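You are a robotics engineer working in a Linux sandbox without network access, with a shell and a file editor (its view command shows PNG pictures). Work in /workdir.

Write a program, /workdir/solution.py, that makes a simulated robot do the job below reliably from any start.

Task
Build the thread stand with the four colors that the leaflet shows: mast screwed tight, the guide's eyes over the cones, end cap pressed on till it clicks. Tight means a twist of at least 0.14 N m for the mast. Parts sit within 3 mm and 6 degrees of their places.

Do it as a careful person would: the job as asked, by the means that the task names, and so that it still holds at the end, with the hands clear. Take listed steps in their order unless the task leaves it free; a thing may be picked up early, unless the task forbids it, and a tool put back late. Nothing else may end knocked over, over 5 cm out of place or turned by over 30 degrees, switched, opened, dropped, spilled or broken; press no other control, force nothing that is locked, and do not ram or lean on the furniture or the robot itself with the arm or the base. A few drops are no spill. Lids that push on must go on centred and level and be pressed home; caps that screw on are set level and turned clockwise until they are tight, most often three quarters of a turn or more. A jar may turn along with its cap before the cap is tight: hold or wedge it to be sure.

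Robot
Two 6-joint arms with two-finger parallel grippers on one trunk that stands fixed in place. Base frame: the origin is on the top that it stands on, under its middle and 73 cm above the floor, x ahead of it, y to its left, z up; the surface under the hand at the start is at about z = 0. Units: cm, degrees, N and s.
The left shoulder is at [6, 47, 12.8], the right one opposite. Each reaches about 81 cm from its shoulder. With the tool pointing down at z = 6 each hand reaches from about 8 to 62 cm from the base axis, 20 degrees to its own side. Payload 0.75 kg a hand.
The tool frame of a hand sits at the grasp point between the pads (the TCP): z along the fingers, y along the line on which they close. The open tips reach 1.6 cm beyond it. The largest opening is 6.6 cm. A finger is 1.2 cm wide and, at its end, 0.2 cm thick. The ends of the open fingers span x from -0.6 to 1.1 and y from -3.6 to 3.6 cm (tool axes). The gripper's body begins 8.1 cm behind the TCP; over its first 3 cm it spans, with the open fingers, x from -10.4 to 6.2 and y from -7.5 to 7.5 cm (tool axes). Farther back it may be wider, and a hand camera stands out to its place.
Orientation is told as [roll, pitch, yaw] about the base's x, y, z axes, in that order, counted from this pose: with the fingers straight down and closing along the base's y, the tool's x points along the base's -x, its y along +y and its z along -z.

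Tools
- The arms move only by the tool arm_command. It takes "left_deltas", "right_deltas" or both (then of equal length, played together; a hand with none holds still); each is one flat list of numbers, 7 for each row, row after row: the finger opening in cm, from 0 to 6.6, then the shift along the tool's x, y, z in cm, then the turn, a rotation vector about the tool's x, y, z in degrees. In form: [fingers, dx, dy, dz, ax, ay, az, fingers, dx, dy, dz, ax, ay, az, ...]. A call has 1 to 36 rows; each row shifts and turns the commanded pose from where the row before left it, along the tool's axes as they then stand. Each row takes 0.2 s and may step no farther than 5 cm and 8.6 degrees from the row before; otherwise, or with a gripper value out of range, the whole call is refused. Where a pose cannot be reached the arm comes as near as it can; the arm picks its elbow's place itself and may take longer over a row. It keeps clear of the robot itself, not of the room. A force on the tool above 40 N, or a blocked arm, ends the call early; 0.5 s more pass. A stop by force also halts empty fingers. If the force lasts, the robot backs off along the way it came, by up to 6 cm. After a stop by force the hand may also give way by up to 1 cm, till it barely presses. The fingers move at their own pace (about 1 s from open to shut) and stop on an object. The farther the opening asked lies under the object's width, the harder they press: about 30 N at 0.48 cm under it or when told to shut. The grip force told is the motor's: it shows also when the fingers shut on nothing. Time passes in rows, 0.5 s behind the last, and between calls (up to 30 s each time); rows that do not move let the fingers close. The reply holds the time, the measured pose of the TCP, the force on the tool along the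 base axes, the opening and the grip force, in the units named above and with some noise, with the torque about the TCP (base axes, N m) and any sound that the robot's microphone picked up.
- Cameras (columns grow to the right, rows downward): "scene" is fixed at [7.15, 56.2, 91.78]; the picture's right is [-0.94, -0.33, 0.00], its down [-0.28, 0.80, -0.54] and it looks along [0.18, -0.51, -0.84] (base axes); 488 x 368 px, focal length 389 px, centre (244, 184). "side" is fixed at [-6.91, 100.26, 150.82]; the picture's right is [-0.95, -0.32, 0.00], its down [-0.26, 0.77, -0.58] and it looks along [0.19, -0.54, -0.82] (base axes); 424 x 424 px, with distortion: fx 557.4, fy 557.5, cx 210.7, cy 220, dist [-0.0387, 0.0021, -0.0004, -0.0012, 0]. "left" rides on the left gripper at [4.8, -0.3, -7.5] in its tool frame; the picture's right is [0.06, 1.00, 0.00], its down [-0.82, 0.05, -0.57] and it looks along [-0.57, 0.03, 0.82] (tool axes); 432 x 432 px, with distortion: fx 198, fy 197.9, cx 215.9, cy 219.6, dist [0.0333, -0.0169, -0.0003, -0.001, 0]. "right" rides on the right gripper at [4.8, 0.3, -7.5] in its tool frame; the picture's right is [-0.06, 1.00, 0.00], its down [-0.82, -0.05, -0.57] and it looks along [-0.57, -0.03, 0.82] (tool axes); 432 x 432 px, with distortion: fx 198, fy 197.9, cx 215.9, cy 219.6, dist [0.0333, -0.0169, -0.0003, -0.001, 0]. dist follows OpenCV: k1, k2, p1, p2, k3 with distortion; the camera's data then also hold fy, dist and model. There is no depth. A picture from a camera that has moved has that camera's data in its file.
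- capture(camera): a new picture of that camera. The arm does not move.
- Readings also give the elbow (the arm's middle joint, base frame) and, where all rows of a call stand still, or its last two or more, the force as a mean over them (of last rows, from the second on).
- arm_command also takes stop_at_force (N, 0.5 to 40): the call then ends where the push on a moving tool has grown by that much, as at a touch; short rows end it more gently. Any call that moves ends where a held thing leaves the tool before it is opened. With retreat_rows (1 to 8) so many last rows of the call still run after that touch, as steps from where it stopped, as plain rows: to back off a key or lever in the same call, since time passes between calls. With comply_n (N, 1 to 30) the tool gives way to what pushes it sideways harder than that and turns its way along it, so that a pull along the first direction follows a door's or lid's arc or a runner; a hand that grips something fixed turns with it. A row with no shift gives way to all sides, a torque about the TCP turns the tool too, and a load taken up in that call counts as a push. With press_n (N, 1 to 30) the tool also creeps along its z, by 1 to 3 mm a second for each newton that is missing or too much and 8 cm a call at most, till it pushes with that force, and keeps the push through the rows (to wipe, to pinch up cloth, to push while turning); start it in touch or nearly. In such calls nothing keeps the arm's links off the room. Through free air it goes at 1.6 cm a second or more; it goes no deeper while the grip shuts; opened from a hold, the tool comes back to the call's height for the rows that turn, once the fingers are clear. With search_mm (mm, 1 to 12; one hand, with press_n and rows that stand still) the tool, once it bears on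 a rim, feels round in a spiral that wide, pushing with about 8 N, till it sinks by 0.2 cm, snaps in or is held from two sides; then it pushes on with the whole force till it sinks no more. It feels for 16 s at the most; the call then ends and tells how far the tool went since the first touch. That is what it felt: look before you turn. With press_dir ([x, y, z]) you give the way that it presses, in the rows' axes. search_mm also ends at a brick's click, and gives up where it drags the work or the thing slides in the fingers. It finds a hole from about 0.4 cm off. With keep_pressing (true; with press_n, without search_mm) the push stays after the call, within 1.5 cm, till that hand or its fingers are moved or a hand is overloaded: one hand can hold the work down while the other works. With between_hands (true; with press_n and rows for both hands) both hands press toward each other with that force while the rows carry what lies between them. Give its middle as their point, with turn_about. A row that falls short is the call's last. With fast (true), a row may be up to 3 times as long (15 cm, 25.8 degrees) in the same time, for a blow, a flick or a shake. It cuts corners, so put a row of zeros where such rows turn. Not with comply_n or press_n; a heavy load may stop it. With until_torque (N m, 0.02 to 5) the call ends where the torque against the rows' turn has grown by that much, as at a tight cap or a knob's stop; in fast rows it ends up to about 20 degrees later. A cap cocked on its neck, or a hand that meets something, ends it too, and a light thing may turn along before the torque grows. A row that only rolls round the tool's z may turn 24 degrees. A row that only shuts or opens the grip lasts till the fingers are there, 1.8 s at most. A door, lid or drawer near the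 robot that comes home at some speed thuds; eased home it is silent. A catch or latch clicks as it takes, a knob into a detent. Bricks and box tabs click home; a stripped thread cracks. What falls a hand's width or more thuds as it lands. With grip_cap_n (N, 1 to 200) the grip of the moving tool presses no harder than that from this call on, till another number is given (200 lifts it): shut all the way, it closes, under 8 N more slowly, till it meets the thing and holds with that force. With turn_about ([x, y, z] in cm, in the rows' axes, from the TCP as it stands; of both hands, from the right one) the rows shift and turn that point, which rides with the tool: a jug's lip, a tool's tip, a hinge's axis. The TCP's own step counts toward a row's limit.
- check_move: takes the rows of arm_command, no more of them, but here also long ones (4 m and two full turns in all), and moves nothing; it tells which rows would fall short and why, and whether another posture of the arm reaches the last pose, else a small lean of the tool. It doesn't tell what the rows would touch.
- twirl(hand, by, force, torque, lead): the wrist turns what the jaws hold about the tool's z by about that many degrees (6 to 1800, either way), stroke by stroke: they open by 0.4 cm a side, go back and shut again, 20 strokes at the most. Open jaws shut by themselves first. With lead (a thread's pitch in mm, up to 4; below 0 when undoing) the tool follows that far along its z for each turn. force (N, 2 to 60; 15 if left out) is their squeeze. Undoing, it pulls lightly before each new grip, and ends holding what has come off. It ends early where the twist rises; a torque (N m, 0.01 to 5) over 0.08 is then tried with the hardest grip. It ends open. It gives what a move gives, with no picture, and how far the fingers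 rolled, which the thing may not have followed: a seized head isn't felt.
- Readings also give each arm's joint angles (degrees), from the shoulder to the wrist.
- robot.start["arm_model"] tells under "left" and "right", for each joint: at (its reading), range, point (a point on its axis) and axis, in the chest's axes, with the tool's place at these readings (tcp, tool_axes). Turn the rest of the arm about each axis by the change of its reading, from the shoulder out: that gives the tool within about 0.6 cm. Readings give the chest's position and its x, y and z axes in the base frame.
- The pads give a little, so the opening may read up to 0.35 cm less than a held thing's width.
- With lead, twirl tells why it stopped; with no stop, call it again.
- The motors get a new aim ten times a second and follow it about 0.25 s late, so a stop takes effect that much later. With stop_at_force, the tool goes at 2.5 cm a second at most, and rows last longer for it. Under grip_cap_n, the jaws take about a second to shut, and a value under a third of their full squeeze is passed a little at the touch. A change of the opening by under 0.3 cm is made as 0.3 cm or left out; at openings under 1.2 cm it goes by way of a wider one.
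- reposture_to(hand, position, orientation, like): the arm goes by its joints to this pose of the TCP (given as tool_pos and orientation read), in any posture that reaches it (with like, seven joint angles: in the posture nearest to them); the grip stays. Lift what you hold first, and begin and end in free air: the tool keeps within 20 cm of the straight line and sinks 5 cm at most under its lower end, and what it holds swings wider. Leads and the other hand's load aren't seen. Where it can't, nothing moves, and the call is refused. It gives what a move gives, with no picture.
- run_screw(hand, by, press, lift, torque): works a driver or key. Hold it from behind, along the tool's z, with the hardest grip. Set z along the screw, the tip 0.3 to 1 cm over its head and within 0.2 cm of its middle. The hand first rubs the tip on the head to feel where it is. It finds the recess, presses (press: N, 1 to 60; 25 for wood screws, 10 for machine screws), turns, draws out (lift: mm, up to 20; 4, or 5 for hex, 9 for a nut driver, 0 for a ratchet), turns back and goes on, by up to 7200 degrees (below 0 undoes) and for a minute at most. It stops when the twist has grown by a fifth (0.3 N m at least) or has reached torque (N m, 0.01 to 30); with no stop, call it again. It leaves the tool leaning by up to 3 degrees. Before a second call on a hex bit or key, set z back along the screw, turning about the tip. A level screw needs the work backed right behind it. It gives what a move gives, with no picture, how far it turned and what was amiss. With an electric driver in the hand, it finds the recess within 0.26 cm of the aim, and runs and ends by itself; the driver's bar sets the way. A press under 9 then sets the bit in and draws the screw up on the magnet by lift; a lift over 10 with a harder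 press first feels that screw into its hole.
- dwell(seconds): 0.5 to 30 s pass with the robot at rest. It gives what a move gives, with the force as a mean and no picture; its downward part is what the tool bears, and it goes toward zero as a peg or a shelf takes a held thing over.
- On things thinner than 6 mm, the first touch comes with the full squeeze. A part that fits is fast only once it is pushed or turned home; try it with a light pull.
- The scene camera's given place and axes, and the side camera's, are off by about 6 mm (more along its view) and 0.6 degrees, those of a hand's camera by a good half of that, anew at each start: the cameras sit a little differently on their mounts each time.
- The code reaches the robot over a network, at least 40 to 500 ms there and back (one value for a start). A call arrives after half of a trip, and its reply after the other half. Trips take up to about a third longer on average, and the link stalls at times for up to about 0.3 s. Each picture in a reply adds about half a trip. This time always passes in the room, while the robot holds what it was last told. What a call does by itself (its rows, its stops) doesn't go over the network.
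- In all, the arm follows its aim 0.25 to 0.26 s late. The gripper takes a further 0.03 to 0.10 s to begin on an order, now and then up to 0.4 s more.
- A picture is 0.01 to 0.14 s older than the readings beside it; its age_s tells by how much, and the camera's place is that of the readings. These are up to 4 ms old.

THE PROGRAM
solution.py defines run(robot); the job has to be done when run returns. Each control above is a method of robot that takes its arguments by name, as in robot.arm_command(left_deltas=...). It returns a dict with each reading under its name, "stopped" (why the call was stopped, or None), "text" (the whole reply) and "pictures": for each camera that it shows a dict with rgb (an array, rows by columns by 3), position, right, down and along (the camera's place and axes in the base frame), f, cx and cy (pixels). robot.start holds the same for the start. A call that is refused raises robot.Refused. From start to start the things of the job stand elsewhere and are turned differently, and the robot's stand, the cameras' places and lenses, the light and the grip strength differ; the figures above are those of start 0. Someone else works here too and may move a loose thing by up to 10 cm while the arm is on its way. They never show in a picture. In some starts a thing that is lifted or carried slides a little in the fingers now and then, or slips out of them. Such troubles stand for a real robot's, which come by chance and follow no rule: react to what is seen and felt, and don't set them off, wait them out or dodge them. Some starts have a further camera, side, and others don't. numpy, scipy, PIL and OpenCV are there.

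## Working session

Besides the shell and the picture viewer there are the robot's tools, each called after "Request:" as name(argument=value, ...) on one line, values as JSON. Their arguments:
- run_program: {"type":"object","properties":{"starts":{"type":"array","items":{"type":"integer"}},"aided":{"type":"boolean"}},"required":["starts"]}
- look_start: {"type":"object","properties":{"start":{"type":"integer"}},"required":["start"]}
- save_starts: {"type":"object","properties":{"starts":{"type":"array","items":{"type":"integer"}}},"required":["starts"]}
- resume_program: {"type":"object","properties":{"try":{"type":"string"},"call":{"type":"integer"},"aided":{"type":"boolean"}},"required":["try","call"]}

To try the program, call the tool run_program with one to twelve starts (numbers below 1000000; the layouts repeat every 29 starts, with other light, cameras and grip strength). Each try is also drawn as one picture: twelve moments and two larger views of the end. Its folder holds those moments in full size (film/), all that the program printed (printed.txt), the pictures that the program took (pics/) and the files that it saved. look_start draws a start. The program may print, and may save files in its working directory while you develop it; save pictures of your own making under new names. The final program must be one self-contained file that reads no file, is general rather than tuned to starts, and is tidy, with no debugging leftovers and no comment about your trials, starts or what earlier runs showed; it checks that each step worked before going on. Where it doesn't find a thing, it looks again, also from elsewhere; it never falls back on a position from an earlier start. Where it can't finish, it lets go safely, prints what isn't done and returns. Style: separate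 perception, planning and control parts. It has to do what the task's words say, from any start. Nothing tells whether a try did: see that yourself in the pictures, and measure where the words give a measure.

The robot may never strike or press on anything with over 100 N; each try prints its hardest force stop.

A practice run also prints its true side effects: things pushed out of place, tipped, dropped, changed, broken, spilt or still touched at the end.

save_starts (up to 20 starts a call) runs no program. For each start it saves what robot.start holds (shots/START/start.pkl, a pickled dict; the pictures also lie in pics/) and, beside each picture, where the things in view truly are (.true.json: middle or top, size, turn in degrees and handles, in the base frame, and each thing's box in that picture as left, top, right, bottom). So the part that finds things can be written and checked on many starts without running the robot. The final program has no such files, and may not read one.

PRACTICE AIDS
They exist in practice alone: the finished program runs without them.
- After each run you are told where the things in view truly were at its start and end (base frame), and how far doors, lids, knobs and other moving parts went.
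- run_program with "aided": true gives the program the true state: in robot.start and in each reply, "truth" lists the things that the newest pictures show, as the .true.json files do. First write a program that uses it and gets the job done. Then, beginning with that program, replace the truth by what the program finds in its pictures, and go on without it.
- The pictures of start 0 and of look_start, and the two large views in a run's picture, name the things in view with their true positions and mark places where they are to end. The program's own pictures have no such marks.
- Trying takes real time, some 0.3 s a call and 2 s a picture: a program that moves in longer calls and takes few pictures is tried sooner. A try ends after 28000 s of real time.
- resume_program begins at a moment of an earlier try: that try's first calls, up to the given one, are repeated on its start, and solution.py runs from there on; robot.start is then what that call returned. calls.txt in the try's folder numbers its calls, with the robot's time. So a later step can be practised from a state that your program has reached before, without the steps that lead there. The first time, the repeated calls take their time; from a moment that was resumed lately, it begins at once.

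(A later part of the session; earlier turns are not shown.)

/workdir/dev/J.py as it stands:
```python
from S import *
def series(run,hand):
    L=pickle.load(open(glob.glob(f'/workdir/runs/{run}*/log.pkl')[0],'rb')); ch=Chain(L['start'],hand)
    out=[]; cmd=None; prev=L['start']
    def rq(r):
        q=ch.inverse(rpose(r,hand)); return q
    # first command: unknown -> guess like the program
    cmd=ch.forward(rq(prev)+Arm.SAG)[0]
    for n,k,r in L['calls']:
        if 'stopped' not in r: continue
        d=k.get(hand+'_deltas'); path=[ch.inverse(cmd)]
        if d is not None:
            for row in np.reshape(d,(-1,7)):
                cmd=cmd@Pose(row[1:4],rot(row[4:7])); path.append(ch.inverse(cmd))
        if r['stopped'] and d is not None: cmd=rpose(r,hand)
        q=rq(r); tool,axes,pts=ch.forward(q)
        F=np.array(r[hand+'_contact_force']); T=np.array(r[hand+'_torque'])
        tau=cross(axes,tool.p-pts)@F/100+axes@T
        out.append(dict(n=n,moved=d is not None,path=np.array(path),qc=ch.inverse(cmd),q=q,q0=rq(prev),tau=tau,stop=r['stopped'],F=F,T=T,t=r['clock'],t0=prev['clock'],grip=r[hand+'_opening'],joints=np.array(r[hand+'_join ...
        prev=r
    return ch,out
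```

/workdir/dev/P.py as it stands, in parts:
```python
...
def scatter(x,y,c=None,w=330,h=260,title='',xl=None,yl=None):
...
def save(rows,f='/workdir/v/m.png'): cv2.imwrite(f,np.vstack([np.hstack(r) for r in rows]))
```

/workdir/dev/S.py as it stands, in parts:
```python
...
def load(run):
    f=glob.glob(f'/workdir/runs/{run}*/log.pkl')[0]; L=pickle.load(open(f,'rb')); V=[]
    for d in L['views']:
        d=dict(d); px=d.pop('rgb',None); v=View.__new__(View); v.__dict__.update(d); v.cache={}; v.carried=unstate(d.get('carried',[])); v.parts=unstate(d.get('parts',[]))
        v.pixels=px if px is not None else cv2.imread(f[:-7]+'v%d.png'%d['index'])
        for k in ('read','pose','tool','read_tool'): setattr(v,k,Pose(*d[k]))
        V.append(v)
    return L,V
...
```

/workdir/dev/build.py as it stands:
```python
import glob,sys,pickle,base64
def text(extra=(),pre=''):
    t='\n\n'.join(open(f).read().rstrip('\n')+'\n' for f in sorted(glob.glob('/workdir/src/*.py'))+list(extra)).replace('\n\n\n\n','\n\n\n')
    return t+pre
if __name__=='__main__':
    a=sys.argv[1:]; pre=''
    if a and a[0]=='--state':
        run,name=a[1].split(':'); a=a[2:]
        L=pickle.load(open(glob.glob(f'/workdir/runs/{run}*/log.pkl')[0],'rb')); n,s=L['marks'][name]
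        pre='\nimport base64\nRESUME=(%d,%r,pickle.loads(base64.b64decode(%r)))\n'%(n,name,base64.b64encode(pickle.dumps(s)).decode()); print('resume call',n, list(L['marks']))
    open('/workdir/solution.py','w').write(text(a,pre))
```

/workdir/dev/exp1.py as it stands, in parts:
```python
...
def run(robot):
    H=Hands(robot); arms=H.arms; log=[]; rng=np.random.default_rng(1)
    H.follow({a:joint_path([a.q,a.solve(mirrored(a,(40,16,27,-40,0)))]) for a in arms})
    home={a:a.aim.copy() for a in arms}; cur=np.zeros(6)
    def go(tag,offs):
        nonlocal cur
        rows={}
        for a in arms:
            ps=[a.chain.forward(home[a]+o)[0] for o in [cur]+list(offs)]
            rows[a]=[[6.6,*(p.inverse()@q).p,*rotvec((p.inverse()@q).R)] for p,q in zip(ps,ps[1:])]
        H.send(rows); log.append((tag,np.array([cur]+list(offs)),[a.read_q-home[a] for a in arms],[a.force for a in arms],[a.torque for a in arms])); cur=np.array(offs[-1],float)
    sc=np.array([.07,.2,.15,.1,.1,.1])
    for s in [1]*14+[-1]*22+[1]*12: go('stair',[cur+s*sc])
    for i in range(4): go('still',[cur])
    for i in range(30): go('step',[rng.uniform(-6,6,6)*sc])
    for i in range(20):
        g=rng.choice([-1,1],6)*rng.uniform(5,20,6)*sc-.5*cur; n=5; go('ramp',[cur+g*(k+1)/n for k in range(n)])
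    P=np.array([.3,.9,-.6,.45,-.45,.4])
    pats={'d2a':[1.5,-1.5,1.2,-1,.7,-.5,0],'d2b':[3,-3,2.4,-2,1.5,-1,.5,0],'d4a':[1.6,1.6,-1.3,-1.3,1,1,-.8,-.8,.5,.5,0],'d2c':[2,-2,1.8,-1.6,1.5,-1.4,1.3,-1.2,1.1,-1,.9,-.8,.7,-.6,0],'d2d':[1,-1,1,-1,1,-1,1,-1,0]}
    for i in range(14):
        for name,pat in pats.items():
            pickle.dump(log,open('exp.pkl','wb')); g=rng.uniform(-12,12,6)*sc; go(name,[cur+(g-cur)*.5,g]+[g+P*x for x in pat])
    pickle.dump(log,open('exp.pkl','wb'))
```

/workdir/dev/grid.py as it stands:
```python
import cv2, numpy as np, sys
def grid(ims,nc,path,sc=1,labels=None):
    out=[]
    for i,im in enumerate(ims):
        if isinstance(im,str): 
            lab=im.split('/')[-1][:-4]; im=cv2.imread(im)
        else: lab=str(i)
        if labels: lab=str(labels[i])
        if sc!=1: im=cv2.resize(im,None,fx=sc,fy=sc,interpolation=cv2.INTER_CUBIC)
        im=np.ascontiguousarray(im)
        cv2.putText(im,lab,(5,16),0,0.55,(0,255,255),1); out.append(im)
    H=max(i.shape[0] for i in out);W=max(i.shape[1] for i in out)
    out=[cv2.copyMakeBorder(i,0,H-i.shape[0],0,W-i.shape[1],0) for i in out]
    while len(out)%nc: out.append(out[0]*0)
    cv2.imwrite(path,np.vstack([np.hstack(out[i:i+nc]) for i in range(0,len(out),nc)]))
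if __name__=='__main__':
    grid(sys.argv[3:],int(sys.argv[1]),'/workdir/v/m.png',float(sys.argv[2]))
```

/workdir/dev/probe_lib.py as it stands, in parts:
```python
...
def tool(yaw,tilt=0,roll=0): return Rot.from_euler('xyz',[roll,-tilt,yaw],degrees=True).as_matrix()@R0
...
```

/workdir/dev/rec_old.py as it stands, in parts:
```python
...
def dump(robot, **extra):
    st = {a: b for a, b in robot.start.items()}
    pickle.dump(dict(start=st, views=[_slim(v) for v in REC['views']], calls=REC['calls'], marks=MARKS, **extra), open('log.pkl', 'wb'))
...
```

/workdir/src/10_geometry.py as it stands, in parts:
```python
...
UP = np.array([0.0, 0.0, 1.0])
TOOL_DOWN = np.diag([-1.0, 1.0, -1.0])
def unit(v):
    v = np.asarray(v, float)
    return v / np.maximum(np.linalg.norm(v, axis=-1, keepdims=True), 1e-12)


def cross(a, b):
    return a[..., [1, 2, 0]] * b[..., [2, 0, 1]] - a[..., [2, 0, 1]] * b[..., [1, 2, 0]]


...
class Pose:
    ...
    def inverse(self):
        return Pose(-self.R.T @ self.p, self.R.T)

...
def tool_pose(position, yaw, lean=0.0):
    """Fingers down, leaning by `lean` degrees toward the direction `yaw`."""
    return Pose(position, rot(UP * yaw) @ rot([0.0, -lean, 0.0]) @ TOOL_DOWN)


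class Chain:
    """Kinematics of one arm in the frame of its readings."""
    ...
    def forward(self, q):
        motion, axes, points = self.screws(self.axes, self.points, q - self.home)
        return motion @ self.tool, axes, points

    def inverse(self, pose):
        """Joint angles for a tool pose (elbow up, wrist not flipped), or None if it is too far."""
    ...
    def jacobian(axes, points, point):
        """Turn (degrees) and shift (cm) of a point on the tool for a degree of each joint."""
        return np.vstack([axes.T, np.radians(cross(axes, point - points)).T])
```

View /workdir/v/m.png

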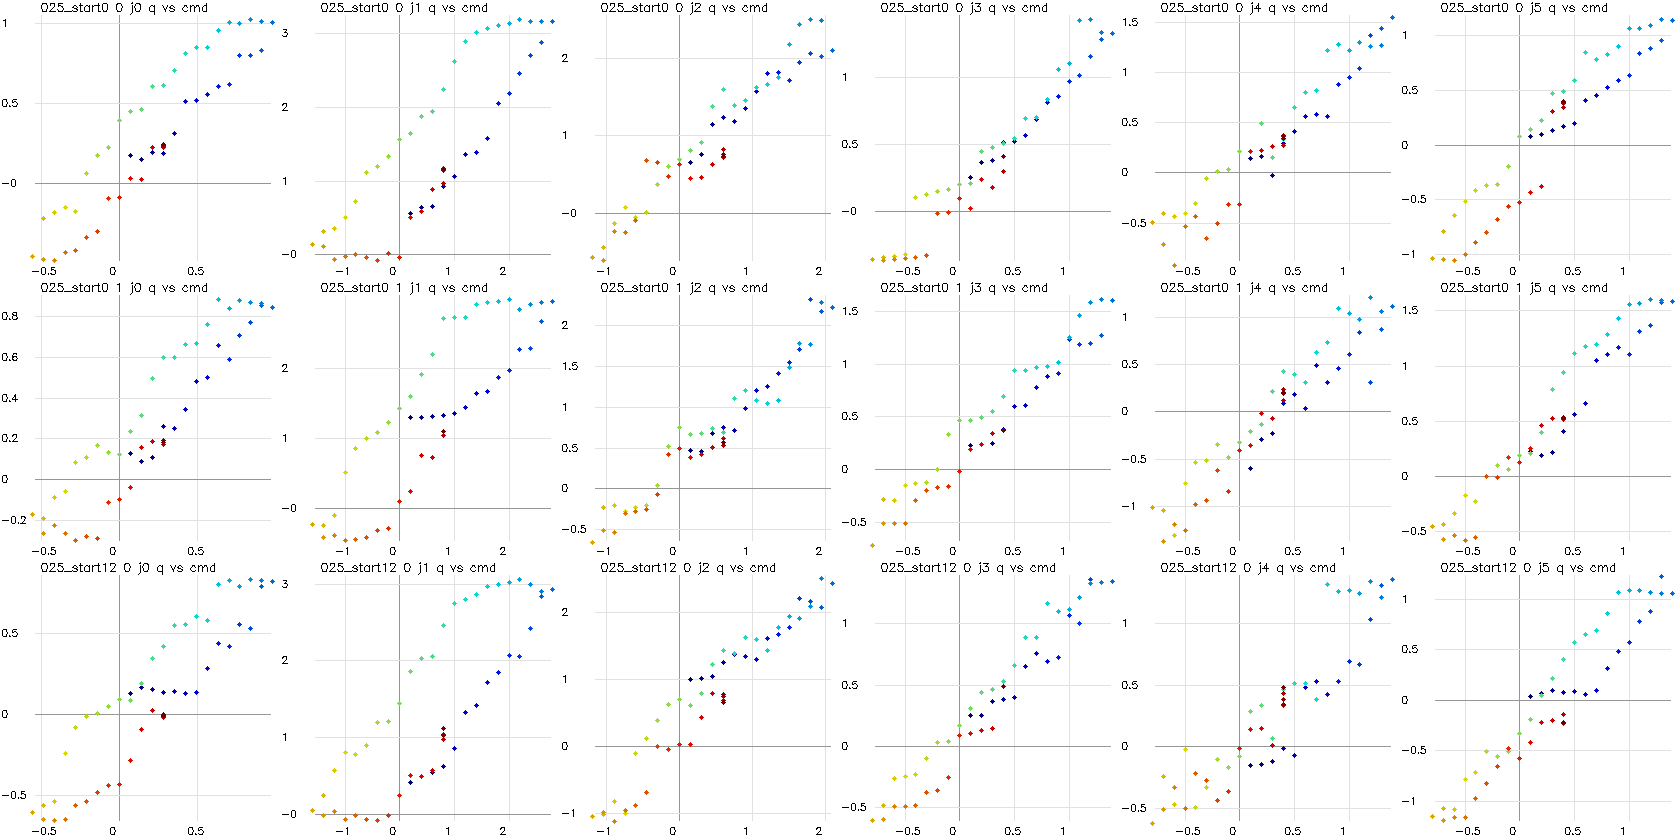

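```bash
cd /workdir; cat > dev/t44.py <<'E'
from S import *
from P import *
for run in('025_start0','025_start12'):
  log=pickle.load(open(f'/workdir/runs/{run}/exp.pkl','rb')); st=pickle.load(open(f'/workdir/runs/023_{run[4:]}/log.pkl','rb'))['start']
  for a,h in enumerate(('left','right')):
    ch=Chain(st,h); q0=ch.inverse(tool_pose((40,16*(1-2*a),27),-40*(1-2*a))); tool,axes,pts=ch.forward(q0)
    rad=unit((tool.p-ch.shoulder)*[1,1,0]); B=np.array([rad,cross(UP,rad),UP])
    J=B@Chain.jacobian(axes,pts,tool.p)[3:]; J2=B@Chain.jacobian(axes,pts,tool([0,0,19]))[3:]
    print(run,a,q0)
    if a==0: print(J)
    for tag in('stair','step','ramp','d2a','d2b','d4a','d2c','d2d'):
        e=np.array([x[1][-1]-x[2][a] for x in log if x[0]==tag]); print('  ',tag,'tcp mean',(e@J.T).mean(0),'std',(e@J.T).std(0),'foot',(e@J2.T).std(0), 'corr12,24,14 %.2f %.2f %.2f'%tuple(np.corrcoef(e.T)[[1,2,1],[2,4,4]]))
log=pickle.load(open(f'/workdir/runs/025_start0/exp.pkl','rb'))
for x in log[:52]: print(x[0],x[1][-1],x[2][0],x[3][0],x[4][0])
E
cd dev; python3 t44.py
```

```text
025_start0 0 [ 42.36  23.42  49.09  -0.   107.53   2.31]
[[-0.    0.25 -0.19  0.   -0.35  0.  ]
 [-0.8   0.   -0.   -0.33 -0.    0.  ]
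 [ 0.   -0.8  -0.5   0.    0.   -0.  ]]
   stair tcp mean [-0.09  0.13  0.95] std [0.11 0.17 0.56] foot [0.2  0.2  0.56] corr12,24,14 0.39 -0.23 0.62
   step tcp mean [-0.08  0.08  0.93] std [0.16 0.14 0.5 ] foot [0.19 0.14 0.5 ] corr12,24,14 0.06 -0.31 0.06
   ramp tcp mean [-0.02  0.11  0.95] std [0.17 0.14 0.52] foot [0.2  0.14 0.52] corr12,24,14 -0.07 -0.25 0.19
   d2a tcp mean [-0.03  0.16  0.97] std [0.05 0.07 0.15] foot [0.06 0.08 0.15] corr12,24,14 -0.57 -0.95 0.54
   d2b tcp mean [-0.03  0.2   0.78] std [0.09 0.11 0.18] foot [0.09 0.13 0.18] corr12,24,14 -0.59 -0.89 0.29
   d4a tcp mean [-0.09  0.13  0.79] std [0.06 0.1  0.11] foot [0.09 0.11 0.11] corr12,24,14 -0.74 -0.81 0.50
   d2c tcp mean [-0.03  0.13  1.02] std [0.05 0.09 0.12] foot [0.08 0.11 0.12] corr12,24,14 -0.56 -0.73 0.56
   d2d tcp mean [-0.02  0.11  0.99] std [0.06 0.09 0.19] foot [0.08 0.11 0.19] corr12,24,14 -0.52 -0.92 0.52
025_start0 1 [ 42.38  23.47  49.03  -0.   107.55   2.33]
   stair tcp mean [-0.26 -0.12  0.76] std [0.12 0.16 0.54] foot [0.19 0.2  0.54] corr12,24,14 0.25 -0.46 0.47
   step tcp mean [-0.24 -0.16  0.73] std [0.19 0.12 0.51] foot [0.2  0.13 0.51] corr12,24,14 -0.16 -0.14 -0.01
   ramp tcp mean [-0.29 -0.13  0.86] std [0.17 0.13 0.54] foot [0.19 0.14 0.54] corr12,24,14 -0.09 -0.62 0.16
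   d2a tcp mean [-0.32 -0.12  0.83] std [0.06 0.09 0.2 ] foot [0.07 0.1  0.2 ] corr12,24,14 -0.07 -0.88 -0.12
   d2b tcp mean [-0.3  -0.21  0.82] std [0.12 0.08 0.15] foot [0.12 0.1  0.15] corr12,24,14 -0.85 -0.72 0.54
   d4a tcp mean [-0.32 -0.14  0.82] std [0.07 0.06 0.14] foot [0.08 0.07 0.14] corr12,24,14 -0.57 -0.86 0.34
   d2c tcp mean [-0.28 -0.15  0.83] std [0.05 0.07 0.14] foot [0.09 0.09 0.14] corr12,24,14 -0.50 -0.86 0.59
   d2d tcp mean [-0.24 -0.14  0.89] std [0.08 0.07 0.15] foot [0.09 0.07 0.15] corr12,24,14 -0.71 -0.87 0.55
025_start12 0 [ 42.37  23.51  48.97   0.   107.56   2.3 ]
[[ 0.    0.25 -0.19  0.   -0.35  0.  ]
 [-0.8   0.   -0.   -0.33 -0.    0.  ]
 [ 0.   -0.8  -0.5   0.    0.   -0.  ]]
   stair tcp mean [-0.14 -0.05  0.81] std [0.12 0.18 0.58] foot [0.22 0.22 0.58] corr12,24,14 0.04 -0.46 0.66
   step tcp mean [-0.15 -0.05  0.92] std [0.17 0.11 0.5 ] foot [0.21 0.12 0.5 ] corr12,24,14 -0.20 -0.45 0.29
   ramp tcp mean [-0.11 -0.1   0.86] std [0.2  0.12 0.56] foot [0.21 0.14 0.56] corr12,24,14 -0.37 -0.40 0.42
   d2a tcp mean [-0.15 -0.13  0.92] std [0.06 0.06 0.17] foot [0.09 0.08 0.17] corr12,24,14 -0.58 -0.90 0.50
   d2b tcp mean [-0.14 -0.12  0.87] std [0.09 0.12 0.11] foot [0.1  0.11 0.11] corr12,24,14 -0.83 -0.78 0.52
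   d4a tcp mean [-0.14 -0.11  0.81] std [0.06 0.1  0.1 ] foot [0.07 0.12 0.1 ] corr12,24,14 -0.81 -0.91 0.73
   d2c tcp mean [-0.12 -0.16  0.94] std [0.03 0.07 0.13] foot [0.07 0.07 0.13] corr12,24,14 -0.29 -0.85 0.44
   d2d tcp mean [-0.11 -0.17  0.99] std [0.06 0.08 0.17] foot [0.09 0.08 0.17] corr12,24,14 -0.65 -0.90 0.65
025_start12 1 [ 42.34  23.4   49.13   0.   107.52   2.32]
   stair tcp mean [-0.15 -0.14  0.94] std [0.12 0.12 0.64] foot [0.24 0.16 0.64] corr12,24,14 0.46 -0.07 0.60
   step tcp mean [-0.15 -0.14  0.89] std [0.19 0.1  0.51] foot [0.24 0.12 0.51] corr12,24,14 -0.12 -0.17 0.03
   ramp tcp mean [-0.19 -0.12  1.03] std [0.18 0.12 0.58] foot [0.2  0.13 0.58] corr12,24,14 -0.18 -0.55 0.33
   d2a tcp mean [-0.19 -0.05  1.1 ] std [0.08 0.1  0.2 ] foot [0.1  0.11 0.2 ] corr12,24,14 -0.19 -0.78 -0.13
   d2b tcp mean [-0.18 -0.07  1.01] std [0.1  0.08 0.17] foot [0.11 0.1  0.17] corr12,24,14 -0.75 -0.89 0.42
   d4a tcp mean [-0.23 -0.05  1.03] std [0.08 0.06 0.11] foot [0.11 0.07 0.11] corr12,24,14 -0.82 -0.78 0.70
   d2c tcp mean [-0.18 -0.05  1.09] std [0.05 0.09 0.19] foot [0.09 0.1  0.19] corr12,24,14 -0.36 -0.90 0.37
   d2d tcp mean [-0.18  0.02  1.15] std [0.09 0.11 0.22] foot [0.09 0.11 0.22] corr12,24,14 -0.57 -0.93 0.39
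stair [0.07 0.2  0.15 0.1  0.1  0.1 ] [0.17 0.57 0.66 0.25 0.15 0.08] [-6.9  6.5 -6. ] [-0.1  -0.21  0.05]
stair [0.14 0.4  0.3  0.2  0.2  0.2 ] [0.15 0.65 0.76 0.37 0.17 0.09] [-4.4  3.7 -2.8] [-0.12 -0.16  0.01]
stair [0.21 0.6  0.45 0.3  0.3  0.3 ] [ 0.19  0.66  1.14  0.38 -0.03  0.14] [-3.1  2.8 -1.4] [-0.04 -0.13 -0.02]
stair [0.28 0.8  0.6  0.4  0.4  0.4 ] [0.19 0.93 1.24 0.51 0.3  0.17] [-4.3  4.3 -2.5] [-0.15 -0.14  0.  ]
stair [0.35 1.   0.75 0.5  0.5  0.5 ] [0.31 1.07 1.18 0.52 0.42 0.2 ] [ 1.9 -0.8  3.2] [ 0.11  0.14 -0.04]
stair [0.42 1.2  0.9  0.6  0.6  0.6 ] [0.51 1.36 1.35 0.56 0.56 0.41] [-3.7  2.9 -1.4] [-0.11 -0.12 -0.02]
stair [0.49 1.4  1.05 0.7  0.7  0.7 ] [0.52 1.4  1.58 0.68 0.59 0.45] [ 2.4 -2.3  4. ] [ 0.21  0.08 -0.01]
stair [0.56 1.6  1.2  0.8  0.8  0.8 ] [0.55 1.58 1.81 0.81 0.56 0.53] [-1.6  2.6  0.5] [-0.18 -0.13 -0.01]
stair [0.63 1.8  1.35 0.9  0.9  0.9 ] [0.61 2.05 1.82 0.85 0.88 0.59] [-5.9  5.4 -4.5] [-0.13 -0.2  -0.03]
stair [0.7 2.  1.5 1.  1.  1. ] [0.62 2.18 1.71 0.97 0.96 0.64] [0.  0.9 1.1] [ 0.03 -0.01  0.  ]
stair [0.77 2.2  1.65 1.1  1.1  1.1 ] [0.8  2.46 1.94 1.01 1.04 0.84] [-0.4 -0.9  1.7] [ 0.   -0.02 -0.03]
stair [0.84 2.4  1.8  1.2  1.2  1.2 ] [0.8  2.71 2.06 1.16 1.37 0.88] [-4.5  4.8 -2.8] [-0.13 -0.16 -0.01]
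stair [0.91 2.6  1.95 1.3  1.3  1.3 ] [0.83 2.88 2.02 1.28 1.44 0.95] [-0.2 -0.5  2.1] [0.07 0.   0.  ]
stair [0.98 2.8  2.1  1.4  1.4  1.4 ] [1.   3.17 2.1  1.33 1.55 1.14] [ 0.7 -0.8  2.2] [ 0.    0.   -0.01]
stair [0.91 2.6  1.95 1.3  1.3  1.3 ] [1.01 3.17 2.48 1.33 1.27 1.14] [ 3.5 -2.5  3.6] [0.13 0.09 0.02]
stair [0.84 2.4  1.8  1.2  1.2  1.2 ] [1.02 3.16 2.49 1.43 1.26 1.09] [ 0.9  0.3 -0.1] [ 0.12 -0.01  0.03]
stair [0.77 2.2  1.65 1.1  1.1  1.1 ] [1.   3.19 2.43 1.43 1.3  1.06] [-1.2  1.  -2.3] [-0.06  0.02 -0.01]
stair [0.7 2.  1.5 1.  1.  1. ] [1.   3.15 2.18 1.1  1.22 1.06] [-1.2 -0.6 -1.5] [-0.02  0.09 -0.03]
stair [0.63 1.8  1.35 0.9  0.9  0.9 ] [0.95 3.11 1.75 1.06 1.28 0.9 ] [-3.   1.7 -4.4] [-0.1  -0.14  0.04]
stair [0.56 1.6  1.2  0.8  0.8  0.8 ] [0.85 3.07 1.66 0.84 1.22 0.83] [-0.3  0.6 -2.7] [-0.06  0.07 -0.01]
stair [0.49 1.4  1.05 0.7  0.7  0.7 ] [0.85 3.01 1.62 0.7  0.82 0.78] [ 6.8 -6.8  1.9] [0.11 0.16 0.02]
stair [0.42 1.2  0.9  0.6  0.6  0.6 ] [0.81 2.9  1.46 0.69 0.8  0.84] [ 5.8 -5.1  1.1] [ 0.13  0.21 -0.01]
stair [0.35 1.   0.75 0.5  0.5  0.5 ] [0.71 2.62 1.39 0.54 0.65 0.59] [ 6.8 -6.3  1.3] [ 0.11  0.17 -0.03]
stair [0.28 0.8  0.6  0.4  0.4  0.4 ] [0.61 2.24 1.59 0.51 0.33 0.49] [ 6.8 -6.7  1.7] [0.11 0.2  0.  ]
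stair [0.21 0.6  0.45 0.3  0.3  0.3 ] [0.6  1.94 1.38 0.47 0.15 0.47] [ 7.  -7.5  4.4] [ 0.16  0.19 -0.05]
stair [0.14 0.4  0.3  0.2  0.2  0.2 ] [0.46 1.87 0.91 0.45 0.49 0.23] [-1.4  0.6 -4.2] [-0.15 -0.14 -0.01]
stair [0.07 0.2  0.15 0.1  0.1  0.1 ] [0.45 1.65 0.81 0.21 0.22 0.14] [ 4.7 -4.9  2.7] [0.15 0.15 0.01]
stair [0. 0. 0. 0. 0. 0.] [0.39 1.57 0.69 0.2  0.21 0.08] [-0.3  0.3 -3.1] [-0.15 -0.12  0.02]
stair [-0.07 -0.2  -0.15 -0.1  -0.1  -0.1 ] [ 0.22  1.34  0.6   0.16  0.04 -0.2 ] [ 4.2 -4.1  1. ] [ 0.03  0.11 -0.01]
stair [-0.14 -0.4  -0.3  -0.2  -0.2  -0.2 ] [ 0.17  1.19  0.37  0.14  0.01 -0.35] [ 7.1 -6.4  1.8] [0.12 0.17 0.03]
stair [-0.21 -0.6  -0.45 -0.3  -0.3  -0.3 ] [ 0.06  1.11  0.02  0.13 -0.05 -0.37] [ 7.2 -6.4  2.4] [ 0.09  0.19 -0.01]
stair [-0.28 -0.8  -0.6  -0.4  -0.4  -0.4 ] [-0.17  0.73 -0.05  0.1  -0.3  -0.41] [ 9.  -7.6  5.3] [ 0.03  0.2  -0.03]
stair [-0.35 -1.   -0.75 -0.5  -0.5  -0.5 ] [-0.15  0.51  0.08 -0.32 -0.4  -0.51] [ 3.5 -4.  -0.2] [-0.04  0.04  0.03]
stair [-0.42 -1.2  -0.9  -0.6  -0.6  -0.6 ] [-0.18  0.36 -0.13 -0.34 -0.44 -0.65] [ 5.3 -5.5  2.2] [ 0.09  0.19 -0.01]
stair [-0.49 -1.4  -1.05 -0.7  -0.7  -0.7 ] [-0.22  0.32 -0.43 -0.35 -0.4  -0.79] [ 3.  -2.3 -0.9] [0.07 0.06 0.  ]
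stair [-0.56 -1.6  -1.2  -0.8  -0.8  -0.8 ] [-0.46  0.14 -0.56 -0.36 -0.49 -1.03] [ 2.5 -3.   0.3] [ 0.04  0.07 -0.02]
stair [-0.49 -1.4  -1.05 -0.7  -0.7  -0.7 ] [-0.47  0.11 -0.61 -0.36 -0.72 -1.05] [ 8.1 -7.2  3.7] [ 0.13  0.18 -0.02]
stair [-0.42 -1.2  -0.9  -0.6  -0.6  -0.6 ] [-0.48 -0.06 -0.24 -0.36 -0.92 -1.05] [ 9.1 -7.9  6.1] [ 0.08  0.22 -0.02]
stair [-0.35 -1.   -0.75 -0.5  -0.5  -0.5 ] [-0.43 -0.03 -0.25 -0.35 -0.54 -1.  ] [ 1.2 -1.7  0. ] [-0.02 -0.08  0.01]
stair [-0.28 -0.8  -0.6  -0.4  -0.4  -0.4 ] [-0.42  0.01 -0.09 -0.35 -0.43 -0.89] [ 6.1 -4.6  4.6] [0.13 0.08 0.  ]
stair [-0.21 -0.6  -0.45 -0.3  -0.3  -0.3 ] [-0.33 -0.04  0.68 -0.33 -0.66 -0.8 ] [-4.2  4.  -4.2] [-0.05 -0.2  -0.02]
stair [-0.14 -0.4  -0.3  -0.2  -0.2  -0.2 ] [-0.3  -0.07  0.66 -0.02 -0.51 -0.67] [-1.6  2.5 -3.1] [-0.11 -0.21  0.02]
stair [-0.07 -0.2  -0.15 -0.1  -0.1  -0.1 ] [-0.09  0.02  0.48 -0.01 -0.31 -0.56] [ 0.4 -0.6  0.6] [-0.13 -0.07 -0.02]
stair [ 0. -0.  0. -0. -0. -0.] [-0.09 -0.04  0.63  0.1  -0.31 -0.53] [-1.8  2.1 -0.1] [-0.06 -0.11  0.03]
stair [0.07 0.2  0.15 0.1  0.1  0.1 ] [ 0.03  0.51  0.45  0.02  0.22 -0.43] [-3.6  3.5 -1.6] [-0.05 -0.06  0.  ]
stair [0.14 0.4  0.3  0.2  0.2  0.2 ] [ 0.02  0.6   0.46  0.24  0.22 -0.38] [-1.9  0.7  1.3] [ 0.01 -0.05 -0.02]
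stair [0.21 0.6  0.45 0.3  0.3  0.3 ] [0.23 0.89 0.63 0.18 0.26 0.31] [-1.9  1.8 -1.3] [-0.14 -0.17  0.  ]
stair [0.28 0.8  0.6  0.4  0.4  0.4 ] [0.23 0.97 0.83 0.3  0.28 0.35] [-2.4  2.9 -0.9] [-0.02 -0.06  0.01]
still [0.28 0.8  0.6  0.4  0.4  0.4 ] [0.23 1.17 0.73 0.41 0.37 0.38] [-4.8  4.4 -3.4] [-0.11 -0.22 -0.06]
still [0.28 0.8  0.6  0.4  0.4  0.4 ] [0.24 1.15 0.76 0.41 0.36 0.39] [-4.8  3.7 -2.4] [-0.11 -0.18  0.02]
still [0.28 0.8  0.6  0.4  0.4  0.4 ] [0.24 1.17 0.73 0.41 0.37 0.4 ] [-4.3  4.4 -3.5] [-0.1  -0.17 -0.03]
still [0.28 0.8  0.6  0.4  0.4  0.4 ] [0.24 1.16 0.76 0.41 0.35 0.4 ] [-3.8  4.4 -3. ] [-0.06 -0.15  0.03]
```

```bash
cd /workdir; cat > dev/t45.py <<'E'
from S import *
from P import *
rows=[]
for run,a in(('025_start0',0),('025_start0',1),('025_start12',0)):
    log=pickle.load(open(f'/workdir/runs/{run}/exp.pkl','rb')); st=pickle.load(open(f'/workdir/runs/023_{run[4:]}/log.pkl','rb'))['start']; h=('left','right')[a]
    ch=Chain(st,h); q0=ch.inverse(tool_pose((40,16*(1-2*a),27),-40*(1-2*a)))
    D=[x for x in log if x[0][0]=='d']
    def v(q): p=ch.forward(q0+q)[0]; return np.r_[p.p,Rotation.from_matrix(p.R@TOOL_DOWN).as_euler('xyz',degrees=True)]
    c=np.array([v(x[1][-1]) for x in D]); m=np.array([v(x[2][a]) for x in D]); k=[['d2a','d2b','d4a','d2c','d2d'].index(x[0]) for x in D]
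    rows.append([scatter(c[:,j],(m-c)[:,j],k,280,200,f'{run} {a} axis{j} err vs cmd') for j in range(6)])
    c=np.array([x[1][-1] for x in D]); m=np.array([x[2][a] for x in D])
    if run=='025_start0':rows.append([scatter(c[:,j],(m-c)[:,j],k,280,200,f'{run} {a} j{j} err vs cmd') for j in range(6)])
save(rows)
E
cd dev; python3 t45.py
```

```text
(no output)
```

View /workdir/v/m.png

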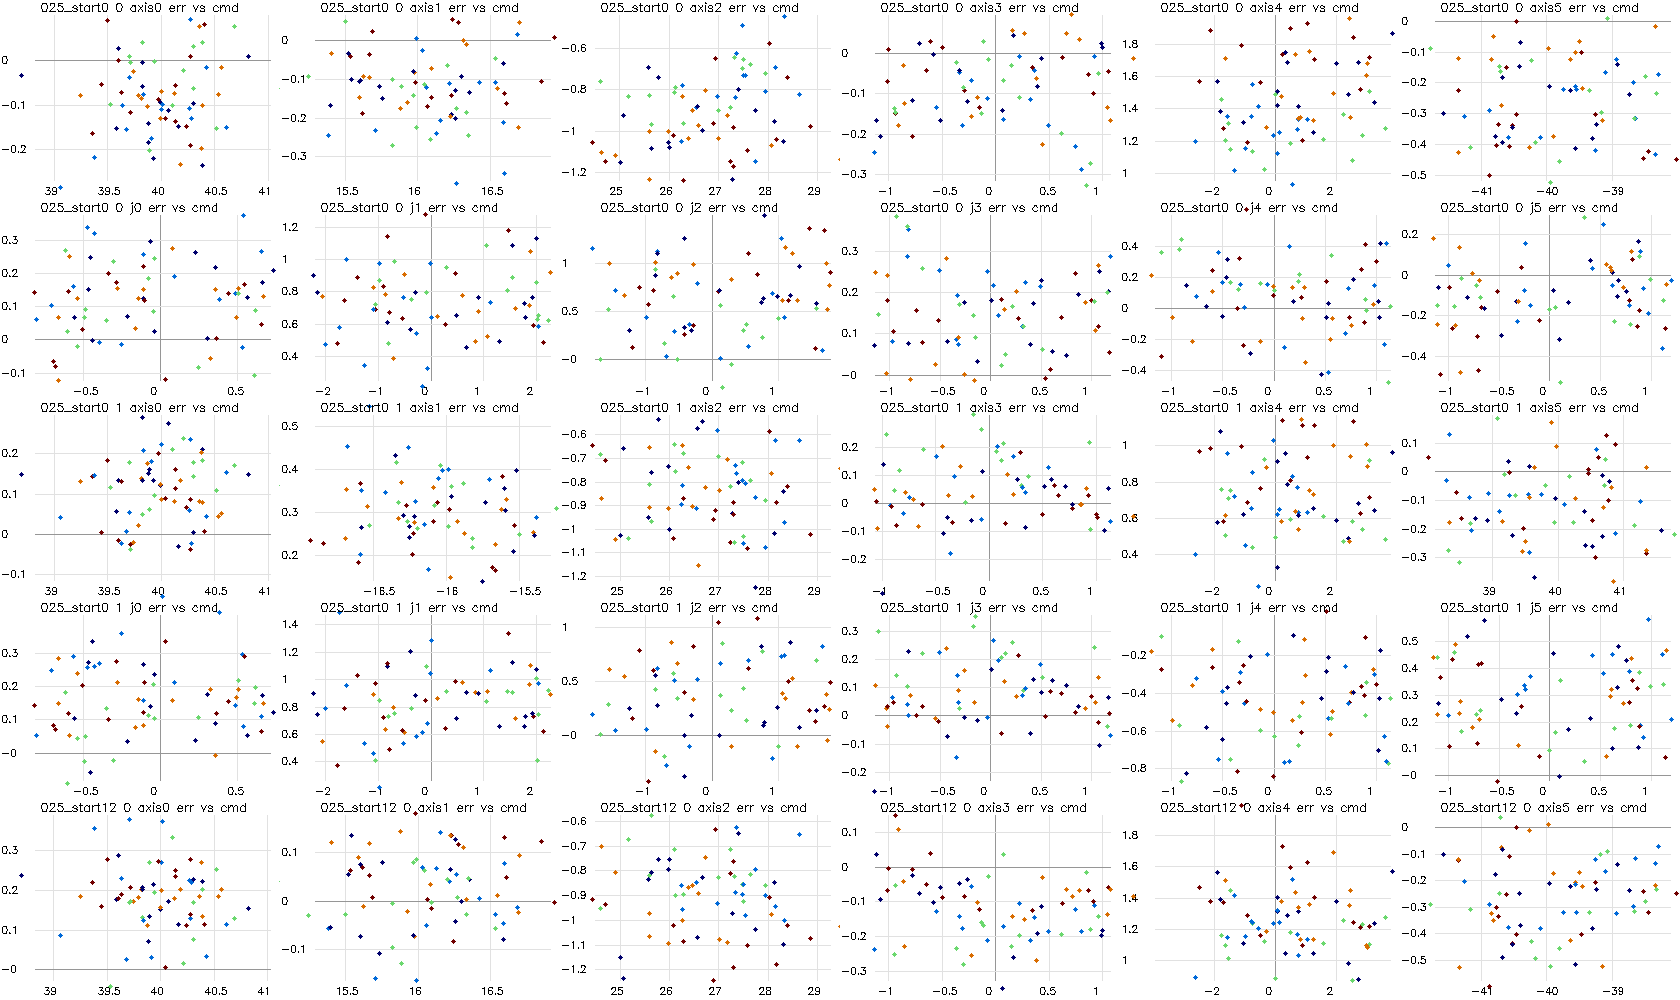

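```bash
cd /workdir; cat > dev/t46.py <<'E'
from S import *
fr=np.linspace(.3,25,1500); PW={}
inc=[];E=[]
for run,a in(('025_start0',0),('025_start0',1),('025_start12',0),('025_start12',1)):
    log=pickle.load(open(f'/workdir/runs/{run}/exp.pkl','rb')); st=pickle.load(open(f'/workdir/runs/023_{run[4:]}/log.pkl','rb'))['start']; h=('left','right')[a]
    ch=Chain(st,h); q0=ch.inverse(tool_pose((40,16*(1-2*a),27),-40*(1-2*a)))
    D=[x for x in log if x[0][0]=='d']
    def v(q): p=ch.forward(q0+q)[0]; return np.r_[p.p,Rotation.from_matrix(p.R@TOOL_DOWN).as_euler('xyz',degrees=True),q]
    c=np.array([v(x[1][-1]) for x in D]); m=np.array([v(x[2][a]) for x in D]); e=m-c
    for t in set(x[0] for x in D):
        k=[x[0]==t for x in D]; e[k]-=e[k].mean(0)
    E.append(e)
    for j in range(12): PW[j]=PW.get(j,0)+np.abs(np.exp(2j*np.pi*fr[:,None]*c[:,j])@e[:,j])**2/np.sum(e[:,j]**2)/4
    S=[x for x in log if x[0]=='stair']; d=np.diff([x[2][a]-x[1][-1] for x in S],axis=0)
    inc+=list(d[6:13])+list(d[22:35])
tool,axes,pts=ch.forward(q0); rad=unit((tool.p-ch.shoulder)*[1,1,0]); B=np.array([rad,cross(UP,rad),UP]); J=B@Chain.jacobian(axes,pts,tool.p)[3:]; J2=B@Chain.jacobian(axes,pts,tool([0,0,19]))[3:]
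for j in range(12): print(j,'period %.3f power %.1f'%(1/fr[PW[j].argmax()],PW[j].max()))
inc=np.array(inc); print('incr',inc.std(0),(inc@J.T).std(0),(inc@J2.T).std(0))
print('corr between arms',[round(np.corrcoef(E[0][:,j],E[1][:,j])[0,1],2) for j in range(6,12)],'starts',[round(np.corrcoef(E[0][:,j],E[2][:,j])[0,1],2) for j in range(6,12)])
print('lag1',[round(np.mean([np.corrcoef(e[1:,j],e[:-1,j])[0,1] for e in E]),2) for j in range(12)])
print(np.corrcoef(np.vstack(E)[:,6:].T), np.vstack(E).std(0))
E
cd dev; python3 t46.py
```

```text
0 period 0.043 power 1.9
1 period 0.043 power 2.8
2 period 0.076 power 2.5
3 period 2.152 power 2.7
4 period 0.057 power 2.6
5 period 0.049 power 2.4
6 period 0.167 power 3.6
7 period 0.253 power 3.0
8 period 0.060 power 3.5
9 period 2.408 power 3.0
10 period 0.137 power 2.2
11 period 0.112 power 2.9
incr [0.08 0.16 0.21 0.12 0.22 0.11] [0.05 0.05 0.1 ] [0.1  0.07 0.1 ]
corr between arms [np.float64(-0.21), np.float64(0.32), np.float64(0.03), np.float64(-0.0), np.float64(0.07), np.float64(-0.16)] starts [np.float64(-0.37), np.float64(0.23), np.float64(0.12), np.float64(-0.12), np.float64(-0.02), np.float64(-0.06)]
lag1 [np.float64(0.3), np.float64(0.39), np.float64(-0.08), np.float64(0.05), np.float64(-0.03), np.float64(0.11), np.float64(0.51), np.float64(0.15), np.float64(0.15), np.float64(0.06), np.float64(0.15), np.float64(0.31)]
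[[ 1.    0.02 -0.11 -0.15  0.12  0.6 ]
 [ 0.02  1.   -0.6  -0.01  0.44  0.02]
 [-0.11 -0.6   1.   -0.06 -0.86 -0.13]
 [-0.15 -0.01 -0.06  1.    0.07 -0.07]
 [ 0.12  0.44 -0.86  0.07  1.    0.14]
 [ 0.6   0.02 -0.13 -0.07  0.14  1.  ]] [0.08 0.08 0.16 0.09 0.19 0.13 0.11 0.22 0.37 0.09 0.23 0.16]
```

```bash
cd /workdir; cat > dev/t47.py <<'E'
from J import *
for run,a in(('025_start0',0),('025_start0',1),('025_start12',0),('025_start12',1)):
    log=pickle.load(open(f'/workdir/runs/{run}/exp.pkl','rb'))
    for tag in('step','ramp'):
        I=[i for i,x in enumerate(log) if x[0]==tag]; e=np.array([log[i][1][-1]-log[i][2][a] for i in I]); d=np.array([log[i][2][a]-log[i-1][2][a] for i in I]); dc=np.array([log[i][1][-1]-log[i][1][0] for i in I])
        out=[];res=[]
        for j in range(6):
            k=np.abs(dc[:,j])>2.2*[.15,.65,.3,.15,.2,.15][j]; A=np.c_[np.sign(dc[k,j]),np.ones(k.sum())]; c=np.linalg.lstsq(A,e[k,j],rcond=None)[0]; out.append(c[0]); res.append((e[k,j]-A@c).std())
        print(run,a,tag,np.array(out),'res',np.array(res))
for run in('023_start0','023_start9','023_start12'):
  for h in('left','right'):
    ch,S=series(run,h); S=[s for s in S if s['moved'] and not s['stop'] and not s['kw']]
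    o=[]
    for j in range(6):
        v=[]
        for a,b in zip(S,S[1:]):
            da,db=[(s['path'][-1]-s['path'][max(0,len(s['path'])-4)])[j] for s in(a,b)]
            th=[.5,1.6,1,.5,.7,.5][j]
            if abs(da)>th and abs(db)>th and da*db<0 and np.abs(b['q']-a['q']).max()<25: v.append((((b['qc']-b['q'])-(a['qc']-a['q']))[j]*np.sign(db)/2,b['q'][2]))
        v=np.array(v).reshape(-1,2); f=lambda k:'%.2f(%d)'%(np.median(v[k,0]),k.sum()) if k.any() else '-'
        o.append(f(v[:,1]<80)+'/'+f(v[:,1]>=80))
    print(run,h,*o)
E
cd dev; python3 t47.py
```

```text
025_start0 0 step [0.23 0.8  0.19 0.19 0.19 0.18] res [0.1  0.17 0.36 0.13 0.15 0.16]
025_start0 0 ramp [0.18 0.71 0.26 0.15 0.14 0.16] res [0.07 0.13 0.21 0.12 0.16 0.13]
025_start0 1 step [0.18 0.87 0.36 0.15 0.13 0.08] res [0.08 0.14 0.22 0.16 0.17 0.12]
025_start0 1 ramp [0.16 0.72 0.14 0.18 0.18 0.17] res [0.12 0.24 0.42 0.14 0.23 0.14]
025_start12 0 step [0.14 0.69 0.35 0.17 0.14 0.13] res [0.09 0.17 0.33 0.11 0.23 0.09]
025_start12 0 ramp [0.14 0.85 0.34 0.21 0.16 0.22] res [0.1  0.18 0.27 0.13 0.19 0.12]
025_start12 1 step [0.12 0.65 0.42 0.18 0.28 0.17] res [0.1  0.11 0.28 0.09 0.19 0.16]
025_start12 1 ramp [0.16 0.8  0.38 0.22 0.11 0.23] res [0.11 0.18 0.3  0.13 0.2  0.15]
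023_start0 left 0.18(5)/0.21(2) 0.79(1)/0.58(3) 0.57(5)/0.43(2) -/0.13(5) 0.49(7)/0.32(3) 0.11(2)/0.22(3)
023_start0 right -/- 0.70(3)/- 0.50(4)/- -/- -/- 0.18(1)/-
023_start9 left 0.13(4)/0.16(6) 0.86(5)/0.71(3) 0.41(13)/0.36(3) 0.20(3)/0.06(2) 0.14(11)/0.24(4) 0.23(5)/0.01(1)
023_start9 right 0.13(3)/0.11(6) 1.32(1)/0.83(1) 0.62(9)/0.36(1) 0.20(1)/0.11(1) 0.30(9)/0.25(2) -0.01(2)/-
023_start12 left 0.15(10)/0.18(2) 0.80(10)/0.60(2) 0.38(33)/0.44(4) 0.16(22)/0.14(1) 0.18(32)/0.21(4) 0.13(5)/0.15(2)
023_start12 right 0.11(4)/0.14(1) 0.86(3)/0.68(1) 0.48(5)/- 0.14(2)/- 0.10(2)/0.20(1) 0.10(6)/-
```

```bash
cd /workdir; python3 - <<'E'
s=open('dev/exp1.py').read()
i=s.index("    sc=np.array")
s=s[:i]+'''    P=np.array([.3,.9,-.6,.45,-.45,.4]); Z=np.zeros(6); d=[P*x for x in [1.5,-1.5,1.2,-1,.7,-.5,0]]
    for i in range(12): go('dither',d); go('then0',[Z])
    for i in range(12): go('dither+0',d+[Z,Z])
    for i in range(12): go('tiny',[Z+1e-3*(i%2*2-1)])
    for i in range(12): go('tiny5',[Z+1e-3*(k%2*2-1) for k in range(5)])
    for i in range(12): go('small',[Z+2e-2*(i%2*2-1)])
    D=np.array([1,2.5,-2,1,-1,1.])
    for i in range(12): go('away',[-D/2,-D]); go('ramp',[-D*k/4 for k in (3,2,1,0)])
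    for i in range(12): go('away',[-D/2,-D]); go('ramp+0',[-D*k/4 for k in (3,2,1,0,0)])
    for i in range(12): go('away',[-D/2,-D]); go('slow',[-D*k for k in (.7,.45,.3,.2,.13,.08,.04,.02,.01,0)])
    pickle.dump(log,open('exp.pkl','wb'))
'''
open('dev/exp2.py','w').write(s)
E
python3 dev/build.py dev/exp2.py
```

```text
(no output)
```

Request:
run_program(starts=[12])

```text
start 12: the program ran to its end; ended at 252 s after 145 calls; force stops 0; side effects: none; picture: runs/026_start12/film.png
truly, at the start (base frame, cm): cone stand base middle [29.8, 2.0, 4.8], turned -90.0 degrees; cone holder middle [26.0, 24.0, 3.0], turned -90.0 degrees; cone holder middle [42.1, 43.2, 3.0], turned 26.0 degrees; cone holder middle [35.5, 22.0, 3.0], turned -144.0 degrees; cone holder middle [46.2, 25.2, 3.0], turned -173.0 degrees; blue thread cone middle [38.5, -28.1, 6.1], turned -62.0 degrees; white thread cone middle [26.0, -19.5, 6.1], turned -90.0 degrees; black thread cone middle [38.6, -38.5, 6.1], turned -50.0 degrees; beige thread cone middle [34.3, -18.1, 6.1], turned 76.0 degrees; thread guide middle [43.2, 2.0, 1.6], turned -90.0 degrees; mast middle [27.0, 41.8, 13.8], turned -90.0 degrees; end cap middle [47.3, 32.9, 1.9], turned -36.0 degrees; red thread cone middle [26.0, -28.5, 6.1], turned -90.0 degrees; green work board middle [34.5, 2.0, 0.5], turned -90.0 degrees; peg block middle [27.0, 41.8, 2.5], turned -90.0 degrees; leaflet middle [62.1, 6.5, 13.3], turned -93.0 degrees
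truly, at the end (base frame, cm): cone stand base middle [29.8, 2.0, 4.8], turned -90.0 degrees; cone holder middle [26.0, 24.0, 3.0], turned -90.0 degrees; cone holder middle [42.1, 43.2, 3.0], turned 26.0 degrees; cone holder middle [35.5, 22.0, 3.0], turned -144.0 degrees; cone holder middle [46.2, 25.2, 3.0], turned -173.0 degrees; blue thread cone middle [38.5, -28.1, 6.1], turned -62.0 degrees; white thread cone middle [26.0, -19.5, 6.1], turned -90.0 degrees; black thread cone middle [38.6, -38.5, 6.1], turned -50.0 degrees; beige thread cone middle [34.3, -18.1, 6.1], turned 76.0 degrees; thread guide middle [43.2, 2.0, 1.6], turned -90.0 degrees; mast middle [27.0, 41.8, 13.8], turned -90.0 degrees; end cap middle [47.3, 32.9, 1.9], turned -36.0 degrees; red thread cone middle [26.0, -28.5, 6.1], turned -90.0 degrees; leaflet middle [62.1, 6.5, 13.3], turned -93.0 degrees; green work board middle [34.5, 2.0, 0.5], turned -90.0 degrees; peg block middle [27.0, 41.8, 2.5], turned -90.0 degrees
```

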